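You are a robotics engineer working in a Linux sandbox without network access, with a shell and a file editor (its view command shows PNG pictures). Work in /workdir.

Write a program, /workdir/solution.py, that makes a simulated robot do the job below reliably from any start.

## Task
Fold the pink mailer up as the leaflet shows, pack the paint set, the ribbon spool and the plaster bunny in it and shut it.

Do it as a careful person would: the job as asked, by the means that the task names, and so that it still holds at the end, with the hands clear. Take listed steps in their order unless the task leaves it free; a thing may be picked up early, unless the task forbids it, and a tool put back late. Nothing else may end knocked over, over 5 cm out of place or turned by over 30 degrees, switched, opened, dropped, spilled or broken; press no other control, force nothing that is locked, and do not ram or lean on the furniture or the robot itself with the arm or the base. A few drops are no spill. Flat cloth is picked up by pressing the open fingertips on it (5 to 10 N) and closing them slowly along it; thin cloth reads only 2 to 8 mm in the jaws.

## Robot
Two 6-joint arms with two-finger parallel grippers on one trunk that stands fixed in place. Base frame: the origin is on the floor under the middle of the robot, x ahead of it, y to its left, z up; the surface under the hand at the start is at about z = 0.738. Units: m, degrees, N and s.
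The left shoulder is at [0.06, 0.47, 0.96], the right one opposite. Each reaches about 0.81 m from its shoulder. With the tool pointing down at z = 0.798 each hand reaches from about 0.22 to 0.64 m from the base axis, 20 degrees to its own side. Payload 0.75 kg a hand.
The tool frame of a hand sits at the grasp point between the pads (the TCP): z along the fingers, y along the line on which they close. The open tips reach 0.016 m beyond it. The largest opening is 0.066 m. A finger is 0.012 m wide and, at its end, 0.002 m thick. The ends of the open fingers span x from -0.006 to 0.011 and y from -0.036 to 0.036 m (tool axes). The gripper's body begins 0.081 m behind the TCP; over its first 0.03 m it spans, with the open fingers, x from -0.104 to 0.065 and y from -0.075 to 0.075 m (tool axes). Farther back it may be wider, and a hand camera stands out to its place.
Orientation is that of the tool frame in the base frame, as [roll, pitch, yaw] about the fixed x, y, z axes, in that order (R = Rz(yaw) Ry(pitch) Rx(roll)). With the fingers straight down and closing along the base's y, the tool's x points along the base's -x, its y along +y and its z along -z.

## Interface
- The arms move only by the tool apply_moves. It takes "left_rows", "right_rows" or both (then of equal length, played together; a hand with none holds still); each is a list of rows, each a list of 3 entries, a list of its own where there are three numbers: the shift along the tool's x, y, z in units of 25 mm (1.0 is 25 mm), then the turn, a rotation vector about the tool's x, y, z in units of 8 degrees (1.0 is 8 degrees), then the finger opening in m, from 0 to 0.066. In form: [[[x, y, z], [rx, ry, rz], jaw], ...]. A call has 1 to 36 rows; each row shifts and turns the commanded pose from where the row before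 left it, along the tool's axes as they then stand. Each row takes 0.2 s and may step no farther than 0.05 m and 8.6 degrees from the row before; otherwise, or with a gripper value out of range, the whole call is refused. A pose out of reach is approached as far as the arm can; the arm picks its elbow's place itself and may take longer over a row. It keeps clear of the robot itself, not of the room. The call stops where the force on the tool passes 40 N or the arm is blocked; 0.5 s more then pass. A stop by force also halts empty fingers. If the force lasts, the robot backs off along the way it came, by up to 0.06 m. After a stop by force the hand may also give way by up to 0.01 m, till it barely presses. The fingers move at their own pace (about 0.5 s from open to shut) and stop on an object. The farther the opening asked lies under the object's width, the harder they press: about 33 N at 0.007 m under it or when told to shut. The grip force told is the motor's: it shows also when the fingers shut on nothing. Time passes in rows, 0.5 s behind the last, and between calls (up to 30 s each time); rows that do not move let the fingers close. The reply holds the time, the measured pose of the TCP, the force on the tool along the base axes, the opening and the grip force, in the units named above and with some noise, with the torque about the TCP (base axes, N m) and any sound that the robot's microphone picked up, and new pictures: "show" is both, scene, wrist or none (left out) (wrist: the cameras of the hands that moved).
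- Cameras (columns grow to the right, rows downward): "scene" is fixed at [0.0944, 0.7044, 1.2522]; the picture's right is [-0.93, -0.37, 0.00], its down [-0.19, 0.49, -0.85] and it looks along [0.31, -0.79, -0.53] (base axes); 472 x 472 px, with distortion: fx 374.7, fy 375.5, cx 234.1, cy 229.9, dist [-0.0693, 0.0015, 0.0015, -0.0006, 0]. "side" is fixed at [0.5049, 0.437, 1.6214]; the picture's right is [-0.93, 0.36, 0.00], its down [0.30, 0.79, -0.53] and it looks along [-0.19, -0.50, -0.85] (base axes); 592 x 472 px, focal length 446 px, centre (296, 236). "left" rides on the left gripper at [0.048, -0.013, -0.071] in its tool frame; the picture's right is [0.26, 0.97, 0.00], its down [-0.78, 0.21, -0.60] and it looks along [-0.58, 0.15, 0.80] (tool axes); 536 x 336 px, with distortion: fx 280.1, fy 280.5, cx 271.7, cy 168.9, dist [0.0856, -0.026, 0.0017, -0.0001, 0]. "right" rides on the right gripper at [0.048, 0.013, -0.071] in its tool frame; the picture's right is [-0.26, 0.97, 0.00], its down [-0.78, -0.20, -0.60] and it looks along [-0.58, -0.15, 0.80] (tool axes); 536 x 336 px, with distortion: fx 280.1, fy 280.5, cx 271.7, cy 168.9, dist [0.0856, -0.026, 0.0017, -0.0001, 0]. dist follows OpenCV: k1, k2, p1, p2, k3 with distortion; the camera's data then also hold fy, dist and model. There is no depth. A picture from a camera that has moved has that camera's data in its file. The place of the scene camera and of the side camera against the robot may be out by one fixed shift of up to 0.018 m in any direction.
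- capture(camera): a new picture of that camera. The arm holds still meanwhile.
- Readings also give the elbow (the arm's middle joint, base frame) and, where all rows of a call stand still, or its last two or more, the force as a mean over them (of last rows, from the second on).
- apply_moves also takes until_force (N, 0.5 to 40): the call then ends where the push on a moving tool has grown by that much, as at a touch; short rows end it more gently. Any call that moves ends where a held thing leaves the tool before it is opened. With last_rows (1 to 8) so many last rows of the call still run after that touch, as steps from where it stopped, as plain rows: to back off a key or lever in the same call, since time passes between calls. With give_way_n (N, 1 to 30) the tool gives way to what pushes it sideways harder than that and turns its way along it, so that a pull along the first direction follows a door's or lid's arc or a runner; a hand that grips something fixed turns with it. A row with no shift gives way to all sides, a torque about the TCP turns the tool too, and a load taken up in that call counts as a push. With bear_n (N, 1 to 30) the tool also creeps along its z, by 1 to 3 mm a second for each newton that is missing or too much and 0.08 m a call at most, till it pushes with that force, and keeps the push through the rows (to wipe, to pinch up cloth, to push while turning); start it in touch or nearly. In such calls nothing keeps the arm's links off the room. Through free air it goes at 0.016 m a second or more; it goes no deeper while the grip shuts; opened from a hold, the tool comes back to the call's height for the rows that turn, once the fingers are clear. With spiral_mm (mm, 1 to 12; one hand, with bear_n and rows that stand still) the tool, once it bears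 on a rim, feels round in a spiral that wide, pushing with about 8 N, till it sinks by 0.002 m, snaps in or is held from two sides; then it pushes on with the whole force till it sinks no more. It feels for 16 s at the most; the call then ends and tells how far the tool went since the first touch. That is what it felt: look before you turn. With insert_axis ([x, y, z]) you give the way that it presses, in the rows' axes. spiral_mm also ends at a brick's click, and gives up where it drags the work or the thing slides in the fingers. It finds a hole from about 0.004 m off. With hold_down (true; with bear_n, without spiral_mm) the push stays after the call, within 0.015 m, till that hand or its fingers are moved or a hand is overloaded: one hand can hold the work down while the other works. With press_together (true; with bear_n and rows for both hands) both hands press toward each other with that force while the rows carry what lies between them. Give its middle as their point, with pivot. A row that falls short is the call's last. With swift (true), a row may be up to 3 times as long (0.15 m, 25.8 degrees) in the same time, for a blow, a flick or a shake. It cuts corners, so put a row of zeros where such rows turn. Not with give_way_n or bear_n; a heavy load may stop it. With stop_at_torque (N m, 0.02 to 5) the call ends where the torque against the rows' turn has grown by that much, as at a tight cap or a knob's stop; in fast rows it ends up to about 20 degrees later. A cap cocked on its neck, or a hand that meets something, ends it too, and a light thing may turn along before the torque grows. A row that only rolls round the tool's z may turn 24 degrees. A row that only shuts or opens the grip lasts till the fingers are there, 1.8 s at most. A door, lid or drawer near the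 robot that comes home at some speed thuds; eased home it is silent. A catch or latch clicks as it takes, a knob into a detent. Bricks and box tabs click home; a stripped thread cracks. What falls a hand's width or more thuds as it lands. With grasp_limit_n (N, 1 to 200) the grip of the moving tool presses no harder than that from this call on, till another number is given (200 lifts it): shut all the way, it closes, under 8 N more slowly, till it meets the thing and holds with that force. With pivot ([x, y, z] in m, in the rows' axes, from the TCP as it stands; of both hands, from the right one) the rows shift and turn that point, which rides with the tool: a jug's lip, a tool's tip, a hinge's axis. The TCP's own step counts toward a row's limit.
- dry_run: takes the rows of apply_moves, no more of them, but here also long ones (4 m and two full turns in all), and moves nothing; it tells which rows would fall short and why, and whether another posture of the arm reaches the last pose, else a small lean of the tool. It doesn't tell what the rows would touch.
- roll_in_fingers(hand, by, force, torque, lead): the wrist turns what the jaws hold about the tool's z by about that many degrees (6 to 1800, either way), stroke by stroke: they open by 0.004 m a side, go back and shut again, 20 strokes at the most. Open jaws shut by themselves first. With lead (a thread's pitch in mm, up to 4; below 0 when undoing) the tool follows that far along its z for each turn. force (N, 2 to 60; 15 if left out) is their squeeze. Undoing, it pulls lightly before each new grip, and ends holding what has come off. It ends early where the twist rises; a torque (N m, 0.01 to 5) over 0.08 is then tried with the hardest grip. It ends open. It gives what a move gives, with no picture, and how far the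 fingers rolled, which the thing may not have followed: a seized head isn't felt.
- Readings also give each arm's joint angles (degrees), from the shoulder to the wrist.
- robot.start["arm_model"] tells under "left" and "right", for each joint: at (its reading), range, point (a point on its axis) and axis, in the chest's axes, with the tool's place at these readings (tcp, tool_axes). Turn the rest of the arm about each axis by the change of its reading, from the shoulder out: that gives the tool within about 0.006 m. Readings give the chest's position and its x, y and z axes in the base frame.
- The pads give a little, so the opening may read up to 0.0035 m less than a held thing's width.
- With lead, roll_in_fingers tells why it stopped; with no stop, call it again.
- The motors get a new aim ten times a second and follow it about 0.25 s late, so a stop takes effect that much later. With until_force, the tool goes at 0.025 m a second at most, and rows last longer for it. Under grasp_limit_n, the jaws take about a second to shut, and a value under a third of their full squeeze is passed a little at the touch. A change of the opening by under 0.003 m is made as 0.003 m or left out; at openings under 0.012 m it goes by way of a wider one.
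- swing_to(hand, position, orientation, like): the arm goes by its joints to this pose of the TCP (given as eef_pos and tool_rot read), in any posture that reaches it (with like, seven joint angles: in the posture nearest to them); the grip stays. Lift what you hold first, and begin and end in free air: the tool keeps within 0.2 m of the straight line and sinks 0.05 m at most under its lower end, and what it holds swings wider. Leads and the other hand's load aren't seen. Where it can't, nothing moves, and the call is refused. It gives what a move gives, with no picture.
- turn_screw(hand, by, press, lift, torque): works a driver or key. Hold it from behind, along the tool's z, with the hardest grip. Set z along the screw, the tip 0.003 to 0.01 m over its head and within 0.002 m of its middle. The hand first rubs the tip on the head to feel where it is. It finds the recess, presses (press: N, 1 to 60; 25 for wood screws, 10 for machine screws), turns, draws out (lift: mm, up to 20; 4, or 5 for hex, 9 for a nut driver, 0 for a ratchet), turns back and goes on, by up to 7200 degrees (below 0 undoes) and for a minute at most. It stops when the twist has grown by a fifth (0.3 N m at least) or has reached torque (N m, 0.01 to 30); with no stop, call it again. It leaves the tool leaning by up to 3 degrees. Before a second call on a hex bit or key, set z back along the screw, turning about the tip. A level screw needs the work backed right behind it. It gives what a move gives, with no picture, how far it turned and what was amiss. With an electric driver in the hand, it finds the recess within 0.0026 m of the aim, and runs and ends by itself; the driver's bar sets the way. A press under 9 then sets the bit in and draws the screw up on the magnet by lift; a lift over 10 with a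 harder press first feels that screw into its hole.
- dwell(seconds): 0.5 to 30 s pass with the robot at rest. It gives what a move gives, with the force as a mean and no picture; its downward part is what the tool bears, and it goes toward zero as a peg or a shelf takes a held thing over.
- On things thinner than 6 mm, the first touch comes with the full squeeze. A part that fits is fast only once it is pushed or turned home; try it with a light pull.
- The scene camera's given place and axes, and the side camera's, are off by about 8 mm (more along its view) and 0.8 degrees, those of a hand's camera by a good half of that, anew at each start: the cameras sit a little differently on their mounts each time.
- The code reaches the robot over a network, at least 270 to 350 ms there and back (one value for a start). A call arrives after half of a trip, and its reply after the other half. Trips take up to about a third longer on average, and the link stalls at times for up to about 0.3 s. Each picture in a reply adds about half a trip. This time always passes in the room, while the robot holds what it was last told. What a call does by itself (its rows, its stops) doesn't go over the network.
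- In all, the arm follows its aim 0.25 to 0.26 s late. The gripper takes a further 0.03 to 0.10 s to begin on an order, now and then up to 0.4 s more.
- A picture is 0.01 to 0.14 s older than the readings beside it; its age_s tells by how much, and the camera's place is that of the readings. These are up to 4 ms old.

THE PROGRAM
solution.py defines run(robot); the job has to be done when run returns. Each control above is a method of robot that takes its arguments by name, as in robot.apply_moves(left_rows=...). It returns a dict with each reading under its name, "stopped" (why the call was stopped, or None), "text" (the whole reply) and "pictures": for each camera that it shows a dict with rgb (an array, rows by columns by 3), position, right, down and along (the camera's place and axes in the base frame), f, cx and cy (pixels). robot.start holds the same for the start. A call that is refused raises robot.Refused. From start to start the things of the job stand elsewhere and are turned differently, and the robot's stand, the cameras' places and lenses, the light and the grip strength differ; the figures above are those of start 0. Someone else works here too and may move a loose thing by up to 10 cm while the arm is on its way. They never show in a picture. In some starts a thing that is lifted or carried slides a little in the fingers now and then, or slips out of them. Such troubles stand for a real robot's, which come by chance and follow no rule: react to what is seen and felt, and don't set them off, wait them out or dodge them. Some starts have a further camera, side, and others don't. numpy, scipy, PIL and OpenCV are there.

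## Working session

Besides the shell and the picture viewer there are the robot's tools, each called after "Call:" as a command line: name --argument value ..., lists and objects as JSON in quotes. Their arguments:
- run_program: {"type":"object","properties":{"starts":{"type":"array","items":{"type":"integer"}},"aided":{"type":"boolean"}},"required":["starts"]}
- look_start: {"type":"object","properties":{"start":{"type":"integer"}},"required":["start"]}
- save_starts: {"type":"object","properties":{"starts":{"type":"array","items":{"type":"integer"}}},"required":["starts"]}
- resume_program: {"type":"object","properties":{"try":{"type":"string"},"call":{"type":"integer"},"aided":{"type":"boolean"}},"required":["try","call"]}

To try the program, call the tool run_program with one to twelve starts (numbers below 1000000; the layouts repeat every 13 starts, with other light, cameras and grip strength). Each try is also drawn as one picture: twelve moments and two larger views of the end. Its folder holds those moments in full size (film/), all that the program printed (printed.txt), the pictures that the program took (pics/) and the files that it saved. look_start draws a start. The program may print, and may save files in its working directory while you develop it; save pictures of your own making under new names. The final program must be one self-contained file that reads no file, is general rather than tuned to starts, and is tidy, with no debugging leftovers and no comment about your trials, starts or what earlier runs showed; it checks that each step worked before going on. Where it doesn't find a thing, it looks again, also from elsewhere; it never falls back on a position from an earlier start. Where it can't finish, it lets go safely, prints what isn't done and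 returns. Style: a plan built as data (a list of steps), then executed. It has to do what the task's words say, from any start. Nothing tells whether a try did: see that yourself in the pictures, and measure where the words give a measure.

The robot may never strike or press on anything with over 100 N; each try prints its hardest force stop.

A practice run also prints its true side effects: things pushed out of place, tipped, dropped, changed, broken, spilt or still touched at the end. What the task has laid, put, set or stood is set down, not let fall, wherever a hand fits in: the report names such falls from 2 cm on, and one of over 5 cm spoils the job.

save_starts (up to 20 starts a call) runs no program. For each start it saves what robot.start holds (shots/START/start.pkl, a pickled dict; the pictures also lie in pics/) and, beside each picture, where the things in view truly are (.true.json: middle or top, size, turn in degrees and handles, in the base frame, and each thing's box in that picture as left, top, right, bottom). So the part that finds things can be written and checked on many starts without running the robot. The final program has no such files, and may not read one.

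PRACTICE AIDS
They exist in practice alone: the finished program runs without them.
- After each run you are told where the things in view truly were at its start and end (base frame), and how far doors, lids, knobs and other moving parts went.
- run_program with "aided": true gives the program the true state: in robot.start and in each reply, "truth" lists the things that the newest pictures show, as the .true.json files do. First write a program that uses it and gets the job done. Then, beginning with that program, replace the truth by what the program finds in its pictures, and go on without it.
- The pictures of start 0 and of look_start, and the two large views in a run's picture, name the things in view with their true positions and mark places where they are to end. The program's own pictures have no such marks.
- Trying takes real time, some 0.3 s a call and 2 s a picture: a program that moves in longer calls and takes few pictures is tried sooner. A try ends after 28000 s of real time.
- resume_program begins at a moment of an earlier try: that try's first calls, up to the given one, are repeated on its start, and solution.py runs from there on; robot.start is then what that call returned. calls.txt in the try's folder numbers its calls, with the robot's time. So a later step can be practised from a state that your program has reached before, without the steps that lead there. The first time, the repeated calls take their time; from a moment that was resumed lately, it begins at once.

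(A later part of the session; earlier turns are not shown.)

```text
truly, parts that move: pink mailer back wall turns from 90 (shut) to 0 (open) degrees: -0 at the start, -0.3 to 152 on the way, 91.1 at the end; pink mailer front wall turns from 90 (shut) to 0 (open) degrees: 0 at the start, 0 to 146.6 on the way, 89.3 at the end; pink mailer left outer wall turns from 90 (shut) to 0 (open) degrees: -0 at the start, -3.6 to 90.4 on the way, 89.6 at the end; pink mailer left back ear turns from 90 (shut) to 0 (open) degrees: 0 at the start, -48 to 149.2 on the way, 89.5 at the end; pink mailer right outer wall turns from 90 (shut) to 0 (open) degrees: -0 at the start, -2.3 to 90.4 on the way, 89.6 at the end; pink mailer left front ear turns from 90 (shut) to 0 (open) degrees: -0 at the start, -49 to 149.7 on the way, 89.5 at the end; pink mailer right back ear turns from 90 (shut) to 0 (open) degrees: 0 at the start, -47 to 146.1 on the way, 89.5 at the end; pink mailer left wall top turns from 90 (shut) to 0 (open) degrees: 0 at the start, 0 to 89.5 on the way, 88.3 at the end

start 19: the program ran to its end; ended at 1669 s after 786 calls; force stops 0; side effects: none; picture: runs/069_start19/film.png
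truly, at the start (base frame, m): pink mailer middle [0.3, 0.119, 0.739], turned -64.0 degrees; paint set middle [0.623, -0.117, 0.753], turned -123.0 degrees; pink mailer inside top [0.304, 0.121, 0.74], turned -64.0 degrees; ribbon spool middle [0.567, -0.076, 0.752], turned -126.0 degrees; plaster bunny middle [0.688, -0.164, 0.772], turned -36.0 degrees; pink mailer back wall middle [0.384, 0.16, 0.739], turned to -0.0 degrees (shut 90.0, open 0.0); pink mailer lid middle [0.467, 0.2, 0.739], turned to -0.0 degrees (shut 90.0, open 0.0); pink mailer left back ear middle [0.332, 0.264, 0.739], turned to 0.0 degrees (shut 90.0, open 0.0); pink mailer left lid wing middle [0.42, 0.297, 0.739], turned to 0.0 degrees (shut 90.0, open 0.0); pink mailer right back ear middle [0.434, 0.055, 0.739], turned to 0.0 degrees (shut 90.0, open 0.0); pink mailer left outer wall middle [0.244, 0.234, 0.739], turned to -0.0 degrees (shut 90.0, open 0.0); pink mailer right lid wing middle [0.514, 0.103, 0.739], turned to 0.0 degrees (shut 90.0, open 0.0); pink mailer right outer wall middle [0.356, 0.004, 0.739], turned to -0.0 degrees (shut 90.0, open 0.0); pink mailer left wall top middle [0.227, 0.268, 0.739], turned to 0.0 degrees (shut 90.0, open 0.0); pink mailer tuck flap middle [0.546, 0.239, 0.739], turned to -0.0 degrees (shut 90.0, open 0.0); pink mailer front wall middle [0.216, 0.078, 0.739], turned to 0.0 degrees (shut 90.0, open 0.0)
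truly, at the end (base frame, m): pink mailer middle [0.335, 0.023, 0.739], turned -68.0 degrees; paint set middle [0.354, -0.013, 0.751], turned -158.0 degrees; pink mailer inside top [0.339, 0.025, 0.74], turned -68.0 degrees; ribbon spool middle [0.313, 0.065, 0.75], turned -77.0 degrees; plaster bunny middle [0.697, -0.132, 0.772], turned -16.0 degrees; packing tray middle [0.628, -0.117, 0.743], turned -126.0 degrees; pink mailer left lid wing middle [0.392, 0.137, 0.859], turned to 86.3 degrees (shut 90.0, open 0.0); pink mailer tuck flap middle [0.472, 0.079, 0.896], turned to 77.9 degrees (shut 90.0, open 0.0); pink mailer left wall top middle [0.301, 0.107, 0.808], turned to 87.7 degrees (shut 90.0, open 0.0); pink mailer right lid wing middle [0.455, -0.018, 0.86], turned to 86.8 degrees (shut 90.0, open 0.0); pink mailer lid middle [0.435, 0.064, 0.837], turned to -59.4 degrees (shut 90.0, open 0.0); pink mailer left back ear middle [0.331, 0.119, 0.772], turned to 89.5 degrees (shut 90.0, open 0.0); pink mailer right back ear middle [0.399, -0.048, 0.772], turned to 89.5 degrees (shut 90.0, open 0.0); pink mailer left outer wall middle [0.3, 0.11, 0.774], turned to 89.6 degrees (shut 90.0, open 0.0); pink mailer left inner wall middle [0.302, 0.103, 0.774], turned to 91.7 degrees (shut 90.0, open 0.0); pink mailer right outer wall middle [0.37, -0.064, 0.774], turned to 89.6 degrees (shut 90.0, open 0.0)
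truly, parts that move: pink mailer back wall turns from 90 (shut) to 0 (open) degrees: -0 at the start, -0.1 to 152.7 on the way, 90.1 at the end; pink mailer lid turns from 90 (shut) to 0 (open) degrees: -0 at the start, -98.1 to 0.1 on the way, -59.4 at the end; pink mailer left back ear turns from 90 (shut) to 0 (open) degrees: 0 at the start, -50 to 149.1 on the way, 89.5 at the end; pink mailer left lid wing turns from 90 (shut) to 0 (open) degrees: 0 at the start, -7.4 to 150.4 on the way, 86.3 at the end; pink mailer right back ear turns from 90 (shut) to 0 (open) degrees: 0 at the start, -49.2 to 143 on the way, 89.5 at the end; pink mailer left outer wall turns from 90 (shut) to 0 (open) degrees: -0 at the start, -2.9 to 90.5 on the way, 89.6 at the end; pink mailer right lid wing turns from 90 (shut) to 0 (open) degrees: 0 at the start, 0 to 151.4 on the way, 86.8 at the end; pink mailer right outer wall turns from 90 (shut) to 0 (open) degrees: -0 at the start, -3.2 to 90.4 on the way, 89.6 at the end

start 21: the program ran to its end; ended at 1904 s after 859 calls; force stops 0; side effects: none; picture: runs/069_start21/film.png
truly, at the start (base frame, m): pink mailer middle [0.32, 0.016, 0.743], turned -110.0 degrees; paint set middle [0.51, -0.332, 0.758], turned 47.0 degrees; pink mailer inside top [0.324, 0.014, 0.745], turned -110.0 degrees; ribbon spool middle [0.558, -0.382, 0.757], turned 44.0 degrees; plaster bunny middle [0.455, -0.273, 0.776], turned 134.0 degrees; packing tray middle [0.507, -0.328, 0.748], turned 44.0 degrees; pink mailer front wall middle [0.233, 0.048, 0.743], turned to 0.0 degrees (shut 90.0, open 0.0); pink mailer left front ear middle [0.274, 0.157, 0.743], turned to -0.0 degrees (shut 90.0, open 0.0); pink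 mailer back wall middle [0.408, -0.017, 0.743], turned to -0.0 degrees (shut 90.0, open 0.0); pink mailer right front ear middle [0.194, -0.062, 0.743], turned to -0.0 degrees (shut 90.0, open 0.0); pink mailer left outer wall middle [0.365, 0.136, 0.743], turned to -0.0 degrees (shut 90.0, open 0.0); pink mailer right outer wall middle [0.276, -0.105, 0.743], turned to -0.0 degrees (shut 90.0, open 0.0); pink mailer left wall top middle [0.378, 0.171, 0.743], turned to 0.0 degrees (shut 90.0, open 0.0); pink mailer right wall top middle [0.263, -0.14, 0.743], turned to 0.0 degrees (shut 90.0, open 0.0); pink mailer left back ear middle [0.447, 0.093, 0.743], turned to 0.0 degrees (shut 90.0, open 0.0); pink mailer right back ear middle [0.367, -0.125, 0.743], turned to 0.0 degrees (shut 90.0, open 0.0)
truly, at the end (base frame, m): pink mailer middle [0.367, 0.054, 0.743], turned -77.0 degrees; pink mailer inside top [0.371, 0.055, 0.745], turned -77.0 degrees; ribbon spool middle [0.345, 0.107, 0.755], turned 131.0 degrees; plaster bunny middle [0.386, 0.059, 0.774], turned 179.0 degrees; pink mailer left wall top middle [0.347, 0.142, 0.812], turned to 86.9 degrees (shut 90.0, open 0.0); pink mailer left back ear middle [0.378, 0.149, 0.776], turned to 89.5 degrees (shut 90.0, open 0.0); pink mailer left outer wall middle [0.346, 0.145, 0.778], turned to 89.6 degrees (shut 90.0, open 0.0); pink mailer left lid wing middle [0.35, 0.135, 0.784], turned to 89.2 degrees (shut 90.0, open 0.0); pink mailer left inner wall middle [0.348, 0.138, 0.779], turned to 92.5 degrees (shut 90.0, open 0.0); pink mailer left front ear middle [0.315, 0.135, 0.777], turned to 89.5 degrees (shut 90.0, open 0.0); pink mailer lid middle [0.367, 0.054, 0.81], turned to 91.2 degrees (shut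 90.0, open 0.0); packing tray middle [0.507, -0.328, 0.748], turned 44.0 degrees; pink mailer back wall middle [0.424, 0.067, 0.778], turned to 91.1 degrees (shut 90.0, open 0.0); pink mailer right wall top middle [0.387, -0.034, 0.812], turned to 86.2 degrees (shut 90.0, open 0.0); pink mailer tuck flap middle [0.312, 0.042, 0.776], turned to 88.4 degrees (shut 90.0, open 0.0); pink mailer right front ear middle [0.354, -0.041, 0.777], turned to 89.5 degrees (shut 90.0, open 0.0)
truly, parts that move: pink mailer front wall turns from 90 (shut) to 0 (open) degrees: 0 at the start, 0 to 146.8 on the way, 89.3 at the end; pink mailer left front ear turns from 90 (shut) to 0 (open) degrees: -0 at the start, -49.1 to 149.6 on the way, 89.5 at the end; pink mailer back wall turns from 90 (shut) to 0 (open) degrees: -0 at the start, -1.3 to 152.3 on the way, 91.1 at the end; pink mailer right front ear turns from 90 (shut) to 0 (open) degrees: -0 at the start, -27.9 to 146.1 on the way, 89.5 at the end; pink mailer left outer wall turns from 90 (shut) to 0 (open) degrees: -0 at the start, -3.5 to 90.4 on the way, 89.6 at the end; pink mailer right outer wall turns from 90 (shut) to 0 (open) degrees: -0 at the start, -3.5 to 90.4 on the way, 89.6 at the end; pink mailer left wall top turns from 90 (shut) to 0 (open) degrees: 0 at the start, -0.1 to 88.4 on the way, 86.9 at the end; pink mailer right wall top turns from 90 (shut) to 0 (open) degrees: 0 at the start, 0 to 87.9 on the way, 86.2 at the end

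start 17: the program ran to its end; ended at 1712 s after 829 calls; force stops 0; side effects: none; picture: runs/069_start17/film.png
truly, at the start (base frame, m): pink mailer middle [0.327, 0.054, 0.739], turned -63.0 degrees; paint set middle [0.439, -0.34, 0.754], turned -162.0 degrees; pink mailer inside top [0.331, 0.056, 0.741], turned -63.0 degrees; ribbon spool middle [0.421, -0.273, 0.753], turned -165.0 degrees; plaster bunny middle [0.46, -0.417, 0.772], turned -75.0 degrees; pink mailer right outer wall middle [0.386, -0.06, 0.739], turned to -0.0 degrees (shut 90.0, open 0.0); pink mailer front wall middle [0.244, 0.011, 0.739], turned to 0.0 degrees (shut 90.0, open 0.0); pink mailer right front ear middle [0.299, -0.092, 0.739], turned to -0.0 degrees (shut 90.0, open 0.0); pink mailer back wall middle [0.411, 0.097, 0.739], turned to -0.0 degrees (shut 90.0, open 0.0); pink mailer right wall top middle [0.403, -0.094, 0.739], turned to 0.0 degrees (shut 90.0, open 0.0); pink mailer right back ear middle [0.462, -0.007, 0.739], turned to 0.0 degrees (shut 90.0, open 0.0); pink mailer right inner wall middle [0.42, -0.127, 0.739], turned to 0.0 degrees (shut 90.0, open 0.0); pink mailer left outer wall middle [0.269, 0.168, 0.739], turned to -0.0 degrees (shut 90.0, open 0.0); pink mailer left front ear middle [0.192, 0.115, 0.739], turned to -0.0 degrees (shut 90.0, open 0.0); pink mailer right lid wing middle [0.542, 0.043, 0.739], turned to 0.0 degrees (shut 90.0, open 0.0); pink mailer left back ear middle [0.356, 0.199, 0.739], turned to 0.0 degrees (shut 90.0, open 0.0)
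truly, at the end (base frame, m): pink mailer middle [0.381, 0.065, 0.739], turned -80.0 degrees; paint set middle [0.391, 0.024, 0.752], turned -170.0 degrees; pink mailer inside top [0.385, 0.066, 0.741], turned -80.0 degrees; ribbon spool middle [0.364, 0.114, 0.751], turned 179.0 degrees; plaster bunny middle [0.398, 0.071, 0.77], turned 10.0 degrees; pink mailer left wall top middle [0.365, 0.154, 0.808], turned to 87.5 degrees (shut 90.0, open 0.0); pink mailer left outer wall middle [0.364, 0.157, 0.774], turned to 89.6 degrees (shut 90.0, open 0.0); pink mailer left lid wing middle [0.367, 0.147, 0.78], turned to 89.2 degrees (shut 90.0, open 0.0); pink mailer left back ear middle [0.396, 0.16, 0.772], turned to 89.5 degrees (shut 90.0, open 0.0); pink mailer left inner wall middle [0.365, 0.15, 0.774], turned to 91.9 degrees (shut 90.0, open 0.0); pink mailer left front ear middle [0.332, 0.148, 0.773], turned to 89.5 degrees (shut 90.0, open 0.0); packing tray middle [0.441, -0.345, 0.744], turned -165.0 degrees; pink mailer lid middle [0.381, 0.066, 0.806], turned to 91.2 degrees (shut 90.0, open 0.0); pink mailer back wall middle [0.438, 0.076, 0.774], turned to 91.1 degrees (shut 90.0, open 0.0); pink mailer right wall top middle [0.397, -0.023, 0.808], turned to 87.5 degrees (shut 90.0, open 0.0); pink mailer tuck flap middle [0.325, 0.055, 0.772], turned to 88.4 degrees (shut 90.0, open 0.0)
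truly, parts that move: pink mailer right outer wall turns from 90 (shut) to 0 (open) degrees: -0 at the start, -3 to 90.4 on the way, 89.6 at the end; pink mailer front wall turns from 90 (shut) to 0 (open) degrees: 0 at the start, 0 to 148.4 on the way, 89.3 at the end; pink mailer right front ear turns from 90 (shut) to 0 (open) degrees: -0 at the start, -33.8 to 147.1 on the way, 89.5 at the end; pink mailer back wall turns from 90 (shut) to 0 (open) degrees: -0 at the start, -0.1 to 153 on the way, 91.1 at the end; pink mailer right wall top turns from 90 (shut) to 0 (open) degrees: 0 at the start, 0 to 88.9 on the way, 87.5 at the end; pink mailer right back ear turns from 90 (shut) to 0 (open) degrees: 0 at the start, -49.7 to 144.8 on the way, 89.5 at the end; pink mailer right inner wall turns from 90 (shut) to 0 (open) degrees: 0 at the start, 0 to 123.9 on the way, 91.9 at the end; pink mailer left outer wall turns from 90 (shut) to 0 (open) degrees: -0 at the start, -2.7 to 90.4 on the way, 89.6 at the end

start 20: the program ran to its end; ended at 1765 s after 822 calls; force stops 0; side effects: none; picture: runs/069_start20/film.png
truly, at the start (base frame, m): pink mailer middle [0.316, -0.009, 0.736], turned -98.0 degrees; paint set middle [0.526, -0.303, 0.751], turned 132.0 degrees; pink mailer inside top [0.32, -0.009, 0.738], turned -98.0 degrees; ribbon spool middle [0.58, -0.259, 0.75], turned 129.0 degrees; plaster bunny middle [0.463, -0.353, 0.769], turned -141.0 degrees; pink mailer left outer wall middle [0.334, 0.118, 0.736], turned to -0.0 degrees (shut 90.0, open 0.0); pink mailer back wall middle [0.408, -0.022, 0.736], turned to -0.0 degrees (shut 90.0, open 0.0); pink mailer left back ear middle [0.423, 0.093, 0.736], turned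 to 0.0 degrees (shut 90.0, open 0.0); pink mailer left wall top middle [0.339, 0.155, 0.736], turned to 0.0 degrees (shut 90.0, open 0.0); packing tray middle [0.522, -0.306, 0.741], turned 129.0 degrees; pink mailer left front ear middle [0.241, 0.12, 0.736], turned to -0.0 degrees (shut 90.0, open 0.0); pink mailer front wall middle [0.223, 0.005, 0.736], turned to -0.0 degrees (shut 90.0, open 0.0); pink mailer left inner wall middle [0.344, 0.192, 0.736], turned to 0.0 degrees (shut 90.0, open 0.0); pink mailer left lid wing middle [0.515, 0.072, 0.736], turned to 0.0 degrees (shut 90.0, open 0.0); pink mailer lid middle [0.499, -0.035, 0.736], turned to -0.0 degrees (shut 90.0, open 0.0); pink mailer right back ear middle [0.39, -0.137, 0.736], turned to 0.0 degrees (shut 90.0, open 0.0)
truly, at the end (base frame, m): pink mailer middle [0.38, 0.059, 0.736], turned -79.0 degrees; paint set middle [0.395, 0.015, 0.749], turned -170.0 degrees; pink mailer inside top [0.384, 0.06, 0.738], turned -79.0 degrees; ribbon spool middle [0.366, 0.109, 0.748], turned -163.0 degrees; plaster bunny middle [0.402, 0.064, 0.767], turned -171.0 degrees; pink mailer left wall top middle [0.362, 0.147, 0.806], turned to 86.2 degrees (shut 90.0, open 0.0); pink mailer left outer wall middle [0.362, 0.151, 0.771], turned to 89.6 degrees (shut 90.0, open 0.0); pink mailer left lid wing middle [0.365, 0.14, 0.777], turned to 89.2 degrees (shut 90.0, open 0.0); pink mailer left back ear middle [0.394, 0.153, 0.769], turned to 89.5 degrees (shut 90.0, open 0.0); pink mailer left inner wall middle [0.363, 0.143, 0.772], turned to 93.2 degrees (shut 90.0, open 0.0); pink mailer left front ear middle [0.33, 0.141, 0.77], turned to 89.5 degrees (shut 90.0, open 0.0); pink mailer lid middle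 [0.38, 0.059, 0.803], turned to 91.2 degrees (shut 90.0, open 0.0); packing tray middle [0.52, -0.305, 0.741], turned 130.0 degrees; pink mailer back wall middle [0.437, 0.07, 0.771], turned to 91.1 degrees (shut 90.0, open 0.0); pink mailer right wall top middle [0.398, -0.03, 0.806], turned to 86.1 degrees (shut 90.0, open 0.0); pink mailer tuck flap middle [0.325, 0.048, 0.77], turned to 88.4 degrees (shut 90.0, open 0.0)
truly, parts that move: pink mailer left outer wall turns from 90 (shut) to 0 (open) degrees: -0 at the start, -2.4 to 90.4 on the way, 89.6 at the end; pink mailer back wall turns from 90 (shut) to 0 (open) degrees: -0 at the start, -0.1 to 152.6 on the way, 91.1 at the end; pink mailer left back ear turns from 90 (shut) to 0 (open) degrees: 0 at the start, -49.3 to 149.3 on the way, 89.5 at the end; pink mailer left wall top turns from 90 (shut) to 0 (open) degrees: 0 at the start, -0.4 to 87.5 on the way, 86.2 at the end; pink mailer left front ear turns from 90 (shut) to 0 (open) degrees: -0 at the start, -48.4 to 147.7 on the way, 89.5 at the end; pink mailer front wall turns from 90 (shut) to 0 (open) degrees: -0 at the start, -0 to 148.5 on the way, 89.3 at the end; pink mailer left inner wall turns from 90 (shut) to 0 (open) degrees: 0 at the start, 0 to 133.8 on the way, 93.2 at the end; pink mailer left lid wing turns from 90 (shut) to 0 (open) degrees: 0 at the start, -4.2 to 150.2 on the way, 89.2 at the end

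start 22: the program ran to its end; ended at 1708 s after 809 calls; force stops 0; side effects: none; picture: runs/069_start22/film.png
truly, at the start (base frame, m): pink mailer middle [0.335, -0.019, 0.742], turned -77.0 degrees; paint set middle [0.558, -0.388, 0.757], turned -171.0 degrees; pink mailer inside top [0.339, -0.018, 0.744], turned -77.0 degrees; ribbon spool middle [0.55, -0.318, 0.756], turned -174.0 degrees; plaster bunny middle [0.566, -0.468, 0.775], turned -84.0 degrees; pink mailer back wall middle [0.426, 0.001, 0.742], turned to -0.0 degrees (shut 90.0, open 0.0); pink mailer front wall middle [0.244, -0.04, 0.742], turned to 0.0 degrees (shut 90.0, open 0.0); pink mailer left outer wall middle [0.307, 0.106, 0.742], turned to -0.0 degrees (shut 90.0, open 0.0); pink mailer right outer wall middle [0.363, -0.144, 0.742], turned to -0.0 degrees (shut 90.0, open 0.0); pink mailer left back ear middle [0.4, 0.114, 0.742], turned to 0.0 degrees (shut 90.0, open 0.0); pink mailer right back ear middle [0.45, -0.113, 0.742], turned to 0.0 degrees (shut 90.0, open 0.0); pink mailer left front ear middle [0.22, 0.074, 0.742], turned to -0.0 degrees (shut 90.0, open 0.0); pink mailer right front ear middle [0.27, -0.153, 0.742], turned to -0.0 degrees (shut 90.0, open 0.0); pink mailer left wall top middle [0.299, 0.143, 0.742], turned to 0.0 degrees (shut 90.0, open 0.0); pink mailer right wall top middle [0.371, -0.181, 0.742], turned to 0.0 degrees (shut 90.0, open 0.0); pink mailer lid middle [0.516, 0.021, 0.742], turned to -0.0 degrees (shut 90.0, open 0.0)
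truly, at the end (base frame, m): pink mailer middle [0.378, 0.066, 0.742], turned -77.0 degrees; paint set middle [0.388, 0.018, 0.755], turned -170.0 degrees; pink mailer inside top [0.382, 0.067, 0.744], turned -77.0 degrees; ribbon spool middle [0.36, 0.114, 0.754], turned -108.0 degrees; plaster bunny middle [0.393, 0.069, 0.773], turned 12.0 degrees; pink mailer left wall top middle [0.359, 0.154, 0.811], turned to 88.7 degrees (shut 90.0, open 0.0); pink mailer left outer wall middle [0.358, 0.158, 0.777], turned to 89.6 degrees (shut 90.0, open 0.0); pink mailer left lid wing middle [0.362, 0.147, 0.783], turned to 89.2 degrees (shut 90.0, open 0.0); pink mailer left back ear middle [0.39, 0.161, 0.775], turned to 89.5 degrees (shut 90.0, open 0.0); pink mailer left inner wall middle [0.36, 0.151, 0.777], turned to 90.7 degrees (shut 90.0, open 0.0); pink mailer left front ear middle [0.327, 0.147, 0.776], turned to 89.5 degrees (shut 90.0, open 0.0); pink mailer lid middle [0.379, 0.066, 0.809], turned to 91.2 degrees (shut 90.0, open 0.0); pink mailer back wall middle [0.435, 0.079, 0.777], turned to 91.1 degrees (shut 90.0, open 0.0); pink mailer right wall top middle [0.398, -0.022, 0.811], turned to 87.9 degrees (shut 90.0, open 0.0); pink mailer tuck flap middle [0.323, 0.054, 0.776], turned to 88.4 degrees (shut 90.0, open 0.0); pink mailer front wall middle [0.32, 0.054, 0.776], turned to 89.3 degrees (shut 90.0, open 0.0)
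truly, parts that move: pink mailer back wall turns from 90 (shut) to 0 (open) degrees: -0 at the start, -0.8 to 152.5 on the way, 91.1 at the end; pink mailer front wall turns from 90 (shut) to 0 (open) degrees: 0 at the start, 0 to 147.7 on the way, 89.3 at the end; pink mailer left outer wall turns from 90 (shut) to 0 (open) degrees: -0 at the start, -2.8 to 90.4 on the way, 89.6 at the end; pink mailer right outer wall turns from 90 (shut) to 0 (open) degrees: -0 at the start, -3.2 to 90.4 on the way, 89.6 at the end; pink mailer left back ear turns from 90 (shut) to 0 (open) degrees: 0 at the start, -49.1 to 150.9 on the way, 89.5 at the end; pink mailer right back ear turns from 90 (shut) to 0 (open) degrees: 0 at the start, -48.3 to 147.3 on the way, 89.5 at the end; pink mailer left front ear turns from 90 (shut) to 0 (open) degrees: -0 at the start, -48.8 to 150 on the way, 89.5 at the end; pink mailer right front ear turns from 90 (shut) to 0 (open) degrees: -0 at the start, -30.5 to 144.4 on the way, 89.5 at the end

start 23: the program ran to its end; ended at 1786 s after 839 calls; force stops 0; side effects: none; picture: runs/069_start23/film.png
truly, at the start (base frame, m): pink mailer middle [0.318, -0.011, 0.74], turned -118.0 degrees; paint set middle [0.467, -0.315, 0.754], turned -106.0 degrees; pink mailer inside top [0.322, -0.013, 0.741], turned -118.0 degrees; ribbon spool middle [0.401, -0.293, 0.753], turned -109.0 degrees; plaster bunny middle [0.543, -0.341, 0.773], turned -19.0 degrees; pink mailer back wall middle [0.401, -0.056, 0.74], turned to -0.0 degrees (shut 90.0, open 0.0); pink mailer left outer wall middle [0.379, 0.101, 0.74], turned to -0.0 degrees (shut 90.0, open 0.0); pink mailer left back ear middle [0.455, 0.047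, 0.74], turned to 0.0 degrees (shut 90.0, open 0.0); pink mailer front wall middle [0.236, 0.033, 0.74], turned to 0.0 degrees (shut 90.0, open 0.0); pink mailer left wall top middle [0.397, 0.135, 0.74], turned to 0.0 degrees (shut 90.0, open 0.0); pink mailer left front ear middle [0.293, 0.135, 0.74], turned to -0.0 degrees (shut 90.0, open 0.0); pink mailer right outer wall middle [0.257, -0.124, 0.74], turned to -0.0 degrees (shut 90.0, open 0.0); pink mailer right back ear middle [0.344, -0.157, 0.74], turned to 0.0 degrees (shut 90.0, open 0.0); pink mailer lid middle [0.481, -0.1, 0.74], turned to -0.0 degrees (shut 90.0, open 0.0); pink mailer left inner wall middle [0.415, 0.167, 0.74], turned to 0.0 degrees (shut 90.0, open 0.0); pink mailer left lid wing middle [0.533, -0.005, 0.74], turned to 0.0 degrees (shut 90.0, open 0.0)
truly, at the end (base frame, m): pink mailer middle [0.373, 0.064, 0.74], turned -78.0 degrees; paint set middle [0.383, 0.019, 0.752], turned 12.0 degrees; pink mailer inside top [0.377, 0.065, 0.741], turned -78.0 degrees; ribbon spool middle [0.354, 0.111, 0.751], turned -155.0 degrees; plaster bunny middle [0.396, 0.069, 0.771], turned 16.0 degrees; pink mailer left wall top middle [0.354, 0.152, 0.809], turned to 87.4 degrees (shut 90.0, open 0.0); pink mailer left lid wing middle [0.357, 0.145, 0.781], turned to 89.2 degrees (shut 90.0, open 0.0); pink mailer left back ear middle [0.385, 0.159, 0.773], turned to 89.5 degrees (shut 90.0, open 0.0); pink mailer left outer wall middle [0.353, 0.155, 0.775], turned to 89.6 degrees (shut 90.0, open 0.0); pink mailer left inner wall middle [0.355, 0.149, 0.775], turned to 92.0 degrees (shut 90.0, open 0.0); pink mailer left front ear middle [0.322, 0.145, 0.773], turned to 89.5 degrees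 (shut 90.0, open 0.0); packing tray middle [0.472, -0.317, 0.744], turned -109.0 degrees; pink mailer lid middle [0.373, 0.064, 0.807], turned to 91.2 degrees (shut 90.0, open 0.0); pink mailer back wall middle [0.43, 0.077, 0.775], turned to 91.1 degrees (shut 90.0, open 0.0); pink mailer right wall top middle [0.393, -0.024, 0.809], turned to 86.9 degrees (shut 90.0, open 0.0); pink mailer tuck flap middle [0.318, 0.052, 0.773], turned to 88.4 degrees (shut 90.0, open 0.0)
truly, parts that move: pink mailer back wall turns from 90 (shut) to 0 (open) degrees: -0 at the start, -0.5 to 151.9 on the way, 91.1 at the end; pink mailer left outer wall turns from 90 (shut) to 0 (open) degrees: -0 at the start, -4.5 to 90.5 on the way, 89.6 at the end; pink mailer left back ear turns from 90 (shut) to 0 (open) degrees: 0 at the start, -48.8 to 150.2 on the way, 89.5 at the end; pink mailer front wall turns from 90 (shut) to 0 (open) degrees: 0 at the start, 0 to 148.9 on the way, 89.2 at the end; pink mailer left wall top turns from 90 (shut) to 0 (open) degrees: 0 at the start, 0 to 88.6 on the way, 87.4 at the end; pink mailer left front ear turns from 90 (shut) to 0 (open) degrees: -0 at the start, -47.6 to 147.4 on the way, 89.5 at the end; pink mailer right outer wall turns from 90 (shut) to 0 (open) degrees: -0 at the start, -3.8 to 90.4 on the way, 89.6 at the end; pink mailer right back ear turns from 90 (shut) to 0 (open) degrees: 0 at the start, -47.3 to 145.6 on the way, 89.5 at the end

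start 24: the program ran to its end; ended at 709 s after 350 calls; force stops 1, the hardest at 40 N; side effects: kit box is still touched; picture: runs/069_start24/film.png
truly, at the start (base frame, m): pink mailer middle [0.323, 0.019, 0.734], turned -57.0 degrees; paint set middle [0.435, -0.343, 0.749], turned 61.0 degrees; pink mailer inside top [0.326, 0.021, 0.736], turned -57.0 degrees; ribbon spool middle [0.494, -0.38, 0.748], turned 58.0 degrees; plaster bunny middle [0.368, -0.3, 0.767], turned 148.0 degrees; pink mailer front wall middle [0.245, -0.032, 0.734], turned to 0.0 degrees (shut 90.0, open 0.0); pink mailer left front ear middle [0.182, 0.066, 0.734], turned to -0.0 degrees (shut 90.0, open 0.0); pink mailer right front ear middle [0.31, -0.129, 0.734], turned to -0.0 degrees (shut 90.0, open 0.0); pink mailer left outer wall middle [0.253, 0.126, 0.734], turned to -0.0 degrees (shut 90.0, open 0.0); pink mailer back wall middle [0.401, 0.071, 0.734], turned to -0.0 degrees (shut 90.0, open 0.0); pink mailer right outer wall middle [0.393, -0.088, 0.734], turned to -0.0 degrees (shut 90.0, open 0.0); packing tray middle [0.431, -0.34, 0.739], turned 58.0 degrees; pink mailer left wall top middle [0.232, 0.158, 0.734], turned to 0.0 degrees (shut 90.0, open 0.0); pink mailer right wall top middle [0.414, -0.12, 0.734], turned to 0.0 degrees (shut 90.0, open 0.0); pink mailer left back ear middle [0.336, 0.167, 0.734], turned to 0.0 degrees (shut 90.0, open 0.0); pink mailer right back ear middle [0.464, -0.028, 0.734], turned to 0.0 degrees (shut 90.0, open 0.0)
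truly, at the end (base frame, m): pink mailer middle [0.403, 0.043, 0.734], turned -100.0 degrees; paint set middle [0.435, -0.343, 0.749], turned 61.0 degrees; pink mailer inside top [0.407, 0.042, 0.736], turned -100.0 degrees; ribbon spool middle [0.494, -0.38, 0.748], turned 58.0 degrees; plaster bunny middle [0.368, -0.3, 0.767], turned 148.0 degrees; pink mailer left front ear middle [0.359, 0.169, 0.767], turned to -9.3 degrees (shut 90.0, open 0.0); pink mailer right front ear middle [0.317, -0.059, 0.767], turned to -11.7 degrees (shut 90.0, open 0.0); pink mailer front wall middle [0.343, 0.054, 0.768], turned to 86.4 degrees (shut 90.0, open 0.0); pink mailer left outer wall middle [0.426, 0.169, 0.734], turned to 0.0 degrees (shut 90.0, open 0.0); pink mailer right outer wall middle [0.38, -0.083, 0.734], turned to 0.0 degrees (shut 90.0, open 0.0); pink mailer left wall top middle [0.432, 0.206, 0.734], turned to -0.0 degrees (shut 90.0, open 0.0); pink mailer right wall top middle [0.374, -0.12, 0.734], turned to 0.0 degrees (shut 90.0, open 0.0); pink mailer left inner wall middle [0.439, 0.243, 0.734], turned to -0.0 degrees (shut 90.0, open 0.0); pink mailer left back ear middle [0.492, 0.145, 0.766], turned to -7.2 degrees (shut 90.0, open 0.0); pink mailer right inner wall middle [0.367, -0.157, 0.734], turned to 0.0 degrees (shut 90.0, open 0.0); pink mailer back wall middle [0.469, 0.031, 0.768], turned to 76.7 degrees (shut 90.0, open 0.0)
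truly, parts that move: pink mailer front wall turns from 90 (shut) to 0 (open) degrees: 0 at the start, 0 to 145.8 on the way, 86.4 at the end; pink mailer left front ear turns from 90 (shut) to 0 (open) degrees: -0 at the start, -49.5 to 89 on the way, -9.3 at the end; pink mailer right front ear turns from 90 (shut) to 0 (open) degrees: -0 at the start, -25.8 to 0.8 on the way, -11.7 at the end; pink mailer left outer wall turns from 90 (shut) to 0 (open) degrees: -0 at the start, -0.1 to 0.1 on the way, 0 at the end; pink mailer back wall turns from 90 (shut) to 0 (open) degrees: -0 at the start, -0 to 151.3 on the way, 76.7 at the end; pink mailer right outer wall turns from 90 (shut) to 0 (open) degrees: -0 at the start, -0 to 0.4 on the way, 0 at the end; pink mailer left wall top turns from 90 (shut) to 0 (open) degrees: 0 at the start, 0 to 0 on the way, -0 at the end; pink mailer right wall top turns from 90 (shut) to 0 (open) degrees: 0 at the start, 0 to 0.1 on the way, 0 at the end

start 26: the program ran to its end; ended at 1684 s after 815 calls; force stops 0; side effects: none; picture: runs/069_start26/film.png
truly, at the start (base frame, m): pink mailer middle [0.276, -0.006, 0.741], turned -108.0 degrees; paint set middle [0.538, -0.316, 0.756], turned 131.0 degrees; pink mailer inside top [0.28, -0.007, 0.743], turned -108.0 degrees; ribbon spool middle [0.593, -0.273, 0.755], turned 128.0 degrees; plaster bunny middle [0.474, -0.365, 0.775], turned -142.0 degrees; pink mailer back wall middle [0.365, -0.035, 0.741], turned to -0.0 degrees (shut 90.0, open 0.0); pink mailer left back ear middle [0.399, 0.077, 0.741], turned to 0.0 degrees (shut 90.0, open 0.0); pink mailer lid middle [0.453, -0.063, 0.741], turned to -0.0 degrees (shut 90.0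, open 0.0); pink mailer right back ear middle [0.329, -0.145, 0.741], turned to 0.0 degrees (shut 90.0, open 0.0); pink mailer left outer wall middle [0.315, 0.116, 0.741], turned to -0.0 degrees (shut 90.0, open 0.0); pink mailer left lid wing middle [0.486, 0.04, 0.741], turned to 0.0 degrees (shut 90.0, open 0.0); pink mailer right outer wall middle [0.237, -0.128, 0.741], turned to -0.0 degrees (shut 90.0, open 0.0); pink mailer right lid wing middle [0.42, -0.165, 0.741], turned to 0.0 degrees (shut 90.0, open 0.0); pink mailer front wall middle [0.187, 0.022, 0.741], turned to 0.0 degrees (shut 90.0, open 0.0); pink mailer left wall top middle [0.326, 0.152, 0.741], turned to 0.0 degrees (shut 90.0, open 0.0); pink mailer right wall top middle [0.226, -0.164, 0.741], turned to 0.0 degrees (shut 90.0, open 0.0)
truly, at the end (base frame, m): pink mailer middle [0.367, 0.063, 0.741], turned -76.0 degrees; paint set middle [0.381, 0.019, 0.754], turned -166.0 degrees; pink mailer inside top [0.37, 0.064, 0.743], turned -76.0 degrees; ribbon spool middle [0.346, 0.108, 0.753], turned -164.0 degrees; pink mailer left wall top middle [0.345, 0.15, 0.811], turned to 87.9 degrees (shut 90.0, open 0.0); pink mailer left back ear middle [0.376, 0.158, 0.774], turned to 89.5 degrees (shut 90.0, open 0.0); pink mailer left outer wall middle [0.344, 0.153, 0.776], turned to 89.6 degrees (shut 90.0, open 0.0); pink mailer left lid wing middle [0.348, 0.143, 0.782], turned to 89.2 degrees (shut 90.0, open 0.0); pink mailer left inner wall middle [0.346, 0.146, 0.777], turned to 91.5 degrees (shut 90.0, open 0.0); pink mailer left front ear middle [0.313, 0.142, 0.775], turned to 89.5 degrees (shut 90.0, open 0.0); pink mailer lid middle [0.367, 0.063, 0.808], turned to 91.2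 degrees (shut 90.0, open 0.0); packing tray middle [0.534, -0.319, 0.746], turned 128.0 degrees; pink mailer back wall middle [0.423, 0.077, 0.776], turned to 91.1 degrees (shut 90.0, open 0.0); pink mailer right wall top middle [0.388, -0.025, 0.811], turned to 88.7 degrees (shut 90.0, open 0.0); pink mailer tuck flap middle [0.312, 0.049, 0.775], turned to 88.4 degrees (shut 90.0, open 0.0); pink mailer front wall middle [0.309, 0.048, 0.776], turned to 89.3 degrees (shut 90.0, open 0.0)
truly, parts that move: pink mailer back wall turns from 90 (shut) to 0 (open) degrees: -0 at the start, -0.9 to 151.5 on the way, 91.1 at the end; pink mailer left back ear turns from 90 (shut) to 0 (open) degrees: 0 at the start, -47.4 to 149.2 on the way, 89.5 at the end; pink mailer lid turns from 90 (shut) to 0 (open) degrees: -0 at the start, -96.4 to 91.2 on the way, 91.2 at the end; pink mailer right back ear turns from 90 (shut) to 0 (open) degrees: 0 at the start, -45.8 to 144.6 on the way, 89.5 at the end; pink mailer left outer wall turns from 90 (shut) to 0 (open) degrees: -0 at the start, -1.3 to 90.4 on the way, 89.6 at the end; pink mailer left lid wing turns from 90 (shut) to 0 (open) degrees: 0 at the start, -7 to 149.7 on the way, 89.2 at the end; pink mailer right outer wall turns from 90 (shut) to 0 (open) degrees: -0 at the start, -5 to 90.4 on the way, 89.6 at the end; pink mailer right lid wing turns from 90 (shut) to 0 (open) degrees: 0 at the start, 0 to 153.4 on the way, 88.8 at the end

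start 31: the program ran to its end; ended at 1747 s after 816 calls; force stops 0; side effects: none; picture: runs/069_start31/film.png
truly, at the start (base frame, m): pink mailer middle [0.294, 0.076, 0.735], turned -78.0 degrees; paint set middle [0.53, -0.299, 0.75], turned -15.0 degrees; pink mailer inside top [0.298, 0.077, 0.737], turned -78.0 degrees; ribbon spool middle [0.508, -0.365, 0.749], turned -18.0 degrees; plaster bunny middle [0.555, -0.223, 0.769], turned 72.0 degrees; pink mailer back wall middle [0.385, 0.096, 0.735], turned to -0.0 degrees (shut 90.0, open 0.0); pink mailer right back ear middle [0.408, -0.018, 0.735], turned to 0.0 degrees (shut 90.0, open 0.0); pink mailer left back ear middle [0.359, 0.209, 0.735], turned to 0.0 degrees (shut 90.0, open 0.0); pink mailer lid middle [0.475, 0.115, 0.735], turned to -0.0 degrees (shut 90.0, open 0.0); pink mailer right outer wall middle [0.321, -0.049, 0.735], turned to -0.0 degrees (shut 90.0, open 0.0); pink mailer left outer wall middle [0.266, 0.201, 0.735], turned to -0.0 degrees (shut 90.0, open 0.0); pink mailer front wall middle [0.203, 0.056, 0.735], turned to 0.0 degrees (shut 90.0, open 0.0); pink mailer right lid wing middle [0.498, 0.01, 0.735], turned to 0.0 degrees (shut 90.0, open 0.0); pink mailer right wall top middle [0.329, -0.086, 0.735], turned to 0.0 degrees (shut 90.0, open 0.0); pink mailer left lid wing middle [0.452, 0.221, 0.735], turned to 0.0 degrees (shut 90.0, open 0.0); pink mailer left wall top middle [0.258, 0.238, 0.735], turned to 0.0 degrees (shut 90.0, open 0.0)
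truly, at the end (base frame, m): pink mailer middle [0.384, 0.057, 0.735], turned -80.0 degrees; paint set middle [0.399, 0.013, 0.748], turned 9.0 degrees; pink mailer inside top [0.388, 0.058, 0.737], turned -80.0 degrees; ribbon spool middle [0.368, 0.108, 0.747], turned -22.0 degrees; plaster bunny middle [0.401, 0.06, 0.767], turned 174.0 degrees; pink mailer left wall top middle [0.368, 0.146, 0.805], turned to 87.6 degrees (shut 90.0, open 0.0); pink mailer left outer wall middle [0.368, 0.15, 0.77], turned to 89.6 degrees (shut 90.0, open 0.0); pink mailer left lid wing middle [0.371, 0.139, 0.776], turned to 89.2 degrees (shut 90.0, open 0.0); pink mailer left back ear middle [0.4, 0.152, 0.768], turned to 89.5 degrees (shut 90.0, open 0.0); pink mailer left inner wall middle [0.369, 0.143, 0.771], turned to 91.8 degrees (shut 90.0, open 0.0); pink mailer left front ear middle [0.336, 0.14, 0.769], turned to 89.5 degrees (shut 90.0, open 0.0); pink mailer lid middle [0.384, 0.058, 0.802], turned to 91.3 degrees (shut 90.0, open 0.0); packing tray middle [0.532, -0.294, 0.74], turned -18.0 degrees; pink mailer back wall middle [0.442, 0.068, 0.77], turned to 91.0 degrees (shut 90.0, open 0.0); pink mailer right wall top middle [0.4, -0.031, 0.805], turned to 85.6 degrees (shut 90.0, open 0.0); pink mailer tuck flap middle [0.329, 0.048, 0.769], turned to 88.4 degrees (shut 90.0, open 0.0)
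truly, parts that move: pink mailer back wall turns from 90 (shut) to 0 (open) degrees: -0 at the start, -0.7 to 153.9 on the way, 91 at the end; pink mailer right back ear turns from 90 (shut) to 0 (open) degrees: 0 at the start, -52.3 to 146.9 on the way, 89.5 at the end; pink mailer left back ear turns from 90 (shut) to 0 (open) degrees: 0 at the start, -52.9 to 148.1 on the way, 89.5 at the end; pink mailer lid turns from 90 (shut) to 0 (open) degrees: -0 at the start, -100.3 to 91.3 on the way, 91.3 at the end; pink mailer right outer wall turns from 90 (shut) to 0 (open) degrees: -0 at the start, -6 to 90.4 on the way, 89.6 at the end; pink mailer left outer wall turns from 90 (shut) to 0 (open) degrees: -0 at the start, -2.7 to 90.4 on the way, 89.6 at the end; pink mailer front wall turns from 90 (shut) to 0 (open) degrees: 0 at the start, 0 to 147.1 on the way, 89.3 at the end; pink mailer right lid wing turns from 90 (shut) to 0 (open) degrees: 0 at the start, 0 to 151.3 on the way, 88.9 at the end
```

```bash
cd /workdir && ./odd 069 210
```

```text
## 069_start14
## 069_start15
   locate 830 moved 8 q [98] 
## 069_start16
## 069_start17
   locate 829 moved 10 q [98]  FW98/89
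## 069_start19
 T 728 <genexpr>>set_aside>take the plaster bunny is no longer where it was 
 T 740 <genexpr>>set_aside>take the plaster bunny is no longer where it was 
 T 752 <genexpr>>set_aside>take the plaster bunny is no longer where it was 
 T 764 <genexpr>>set_aside>take the plaster bunny is no longer where it was 
 T 786 <genexpr>>set_aside>take the fingers missed the plaster bunny 
19@786 pack the plaster bunny FAIL q95 (339,22,22)  eb:5/65 tb:3/53 eb:2/57 tb:23/37 eb:4/61 tb:22/35 eb:5/48 tb:6/53 eb:5/59 tb:4/41 | 
## 069_start20
   locate 822 moved 7 q [99]  LLW81/89
## 069_start21
   locate 93 moved 7 q [90] err[-2.2 -5.5  1.2]
   locate 97 moved 0 q [89] err[-2.1 -6.   1.2]
   locate 102 moved 2 q [88] err[-1.3 -6.5  0.9]
   locate 628 moved 9 q [95] 
 T 738 put the thing has slipped out of the fingers 
## 069_start22
## 069_start23
 T 690 take the ribbon spool is no longer where it was 
## 069_start24
   ! 219 stopped in row 1 (right hand): the force on the tool passed its limit at 40 N (the readings are from after the stop)
 T 219 raise_front_wall>grip>follow>follow>move>send stopped in row 1 (right hand): the force on the tool passed  @405,42,-9 BW77 FW86 LFE-12 LLW0 L-55 RFE-12
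   locate 234 moved 1 q [77]  FW148/86 RFE-71/-12
   locate 240 moved 0 q [75]  FW147/86 RFE-71/-12
 T 254 raise_front_wall>take_ear>sweep_up>pinch the fingers missed the raised panel @405,41,-9 LFE-11
   locate 263 moved 2 q [77]  FW151/86 RFE-84/-12
   locate 267 moved 1 q [77]  FW152/86 RFE-83/-12
   locate 272 moved 1 q [77]  FW153/86 RFE-82/-12
 T 284 raise_front_wall>take_ear>sweep_up>pinch the fingers missed the raised panel @404,42,-10 LFE-10
   locate 293 moved 2 q [78]  FW151/86 RFE-84/-12
   locate 297 moved 1 q [78]  FW152/86 RFE-84/-12
   locate 305 moved 1 q [79]  FW151/86 RFE-83/-12
 T 317 raise_front_wall>take_ear>sweep_up>pinch the fingers missed the raised panel @402,42,-10 LFE-8
   locate 326 moved 2 q [75]  FW152/86 RFE-87/-12
   locate 330 moved 1 q [77]  FW152/86 RFE-86/-12
   locate 336 moved 0 q [78]  FW152/86 RFE-85/-12
 T 350 raise_front_wall>take_ear>sweep_up>pinch the fingers missed the raised panel @403,43,-10 LFE-9
 5@350 stand the front wall u FAIL q75 (398,39,-10) FW152 LFE-10 RFE-85 | 
## 069_start26
## 069_start31
   locate 239 moved 0 q [87]  LFE-2/-11
   locate 243 moved 1 q [83]  LFE-1/-11
   locate 262 moved 2 q [89]  LFE-1/-11
   locate 267 moved 1 q [90]  LFE-0/-11
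   locate 273 moved 1 q [85]  LFE-0/-11
   locate 816 moved 11 q [98] 
```

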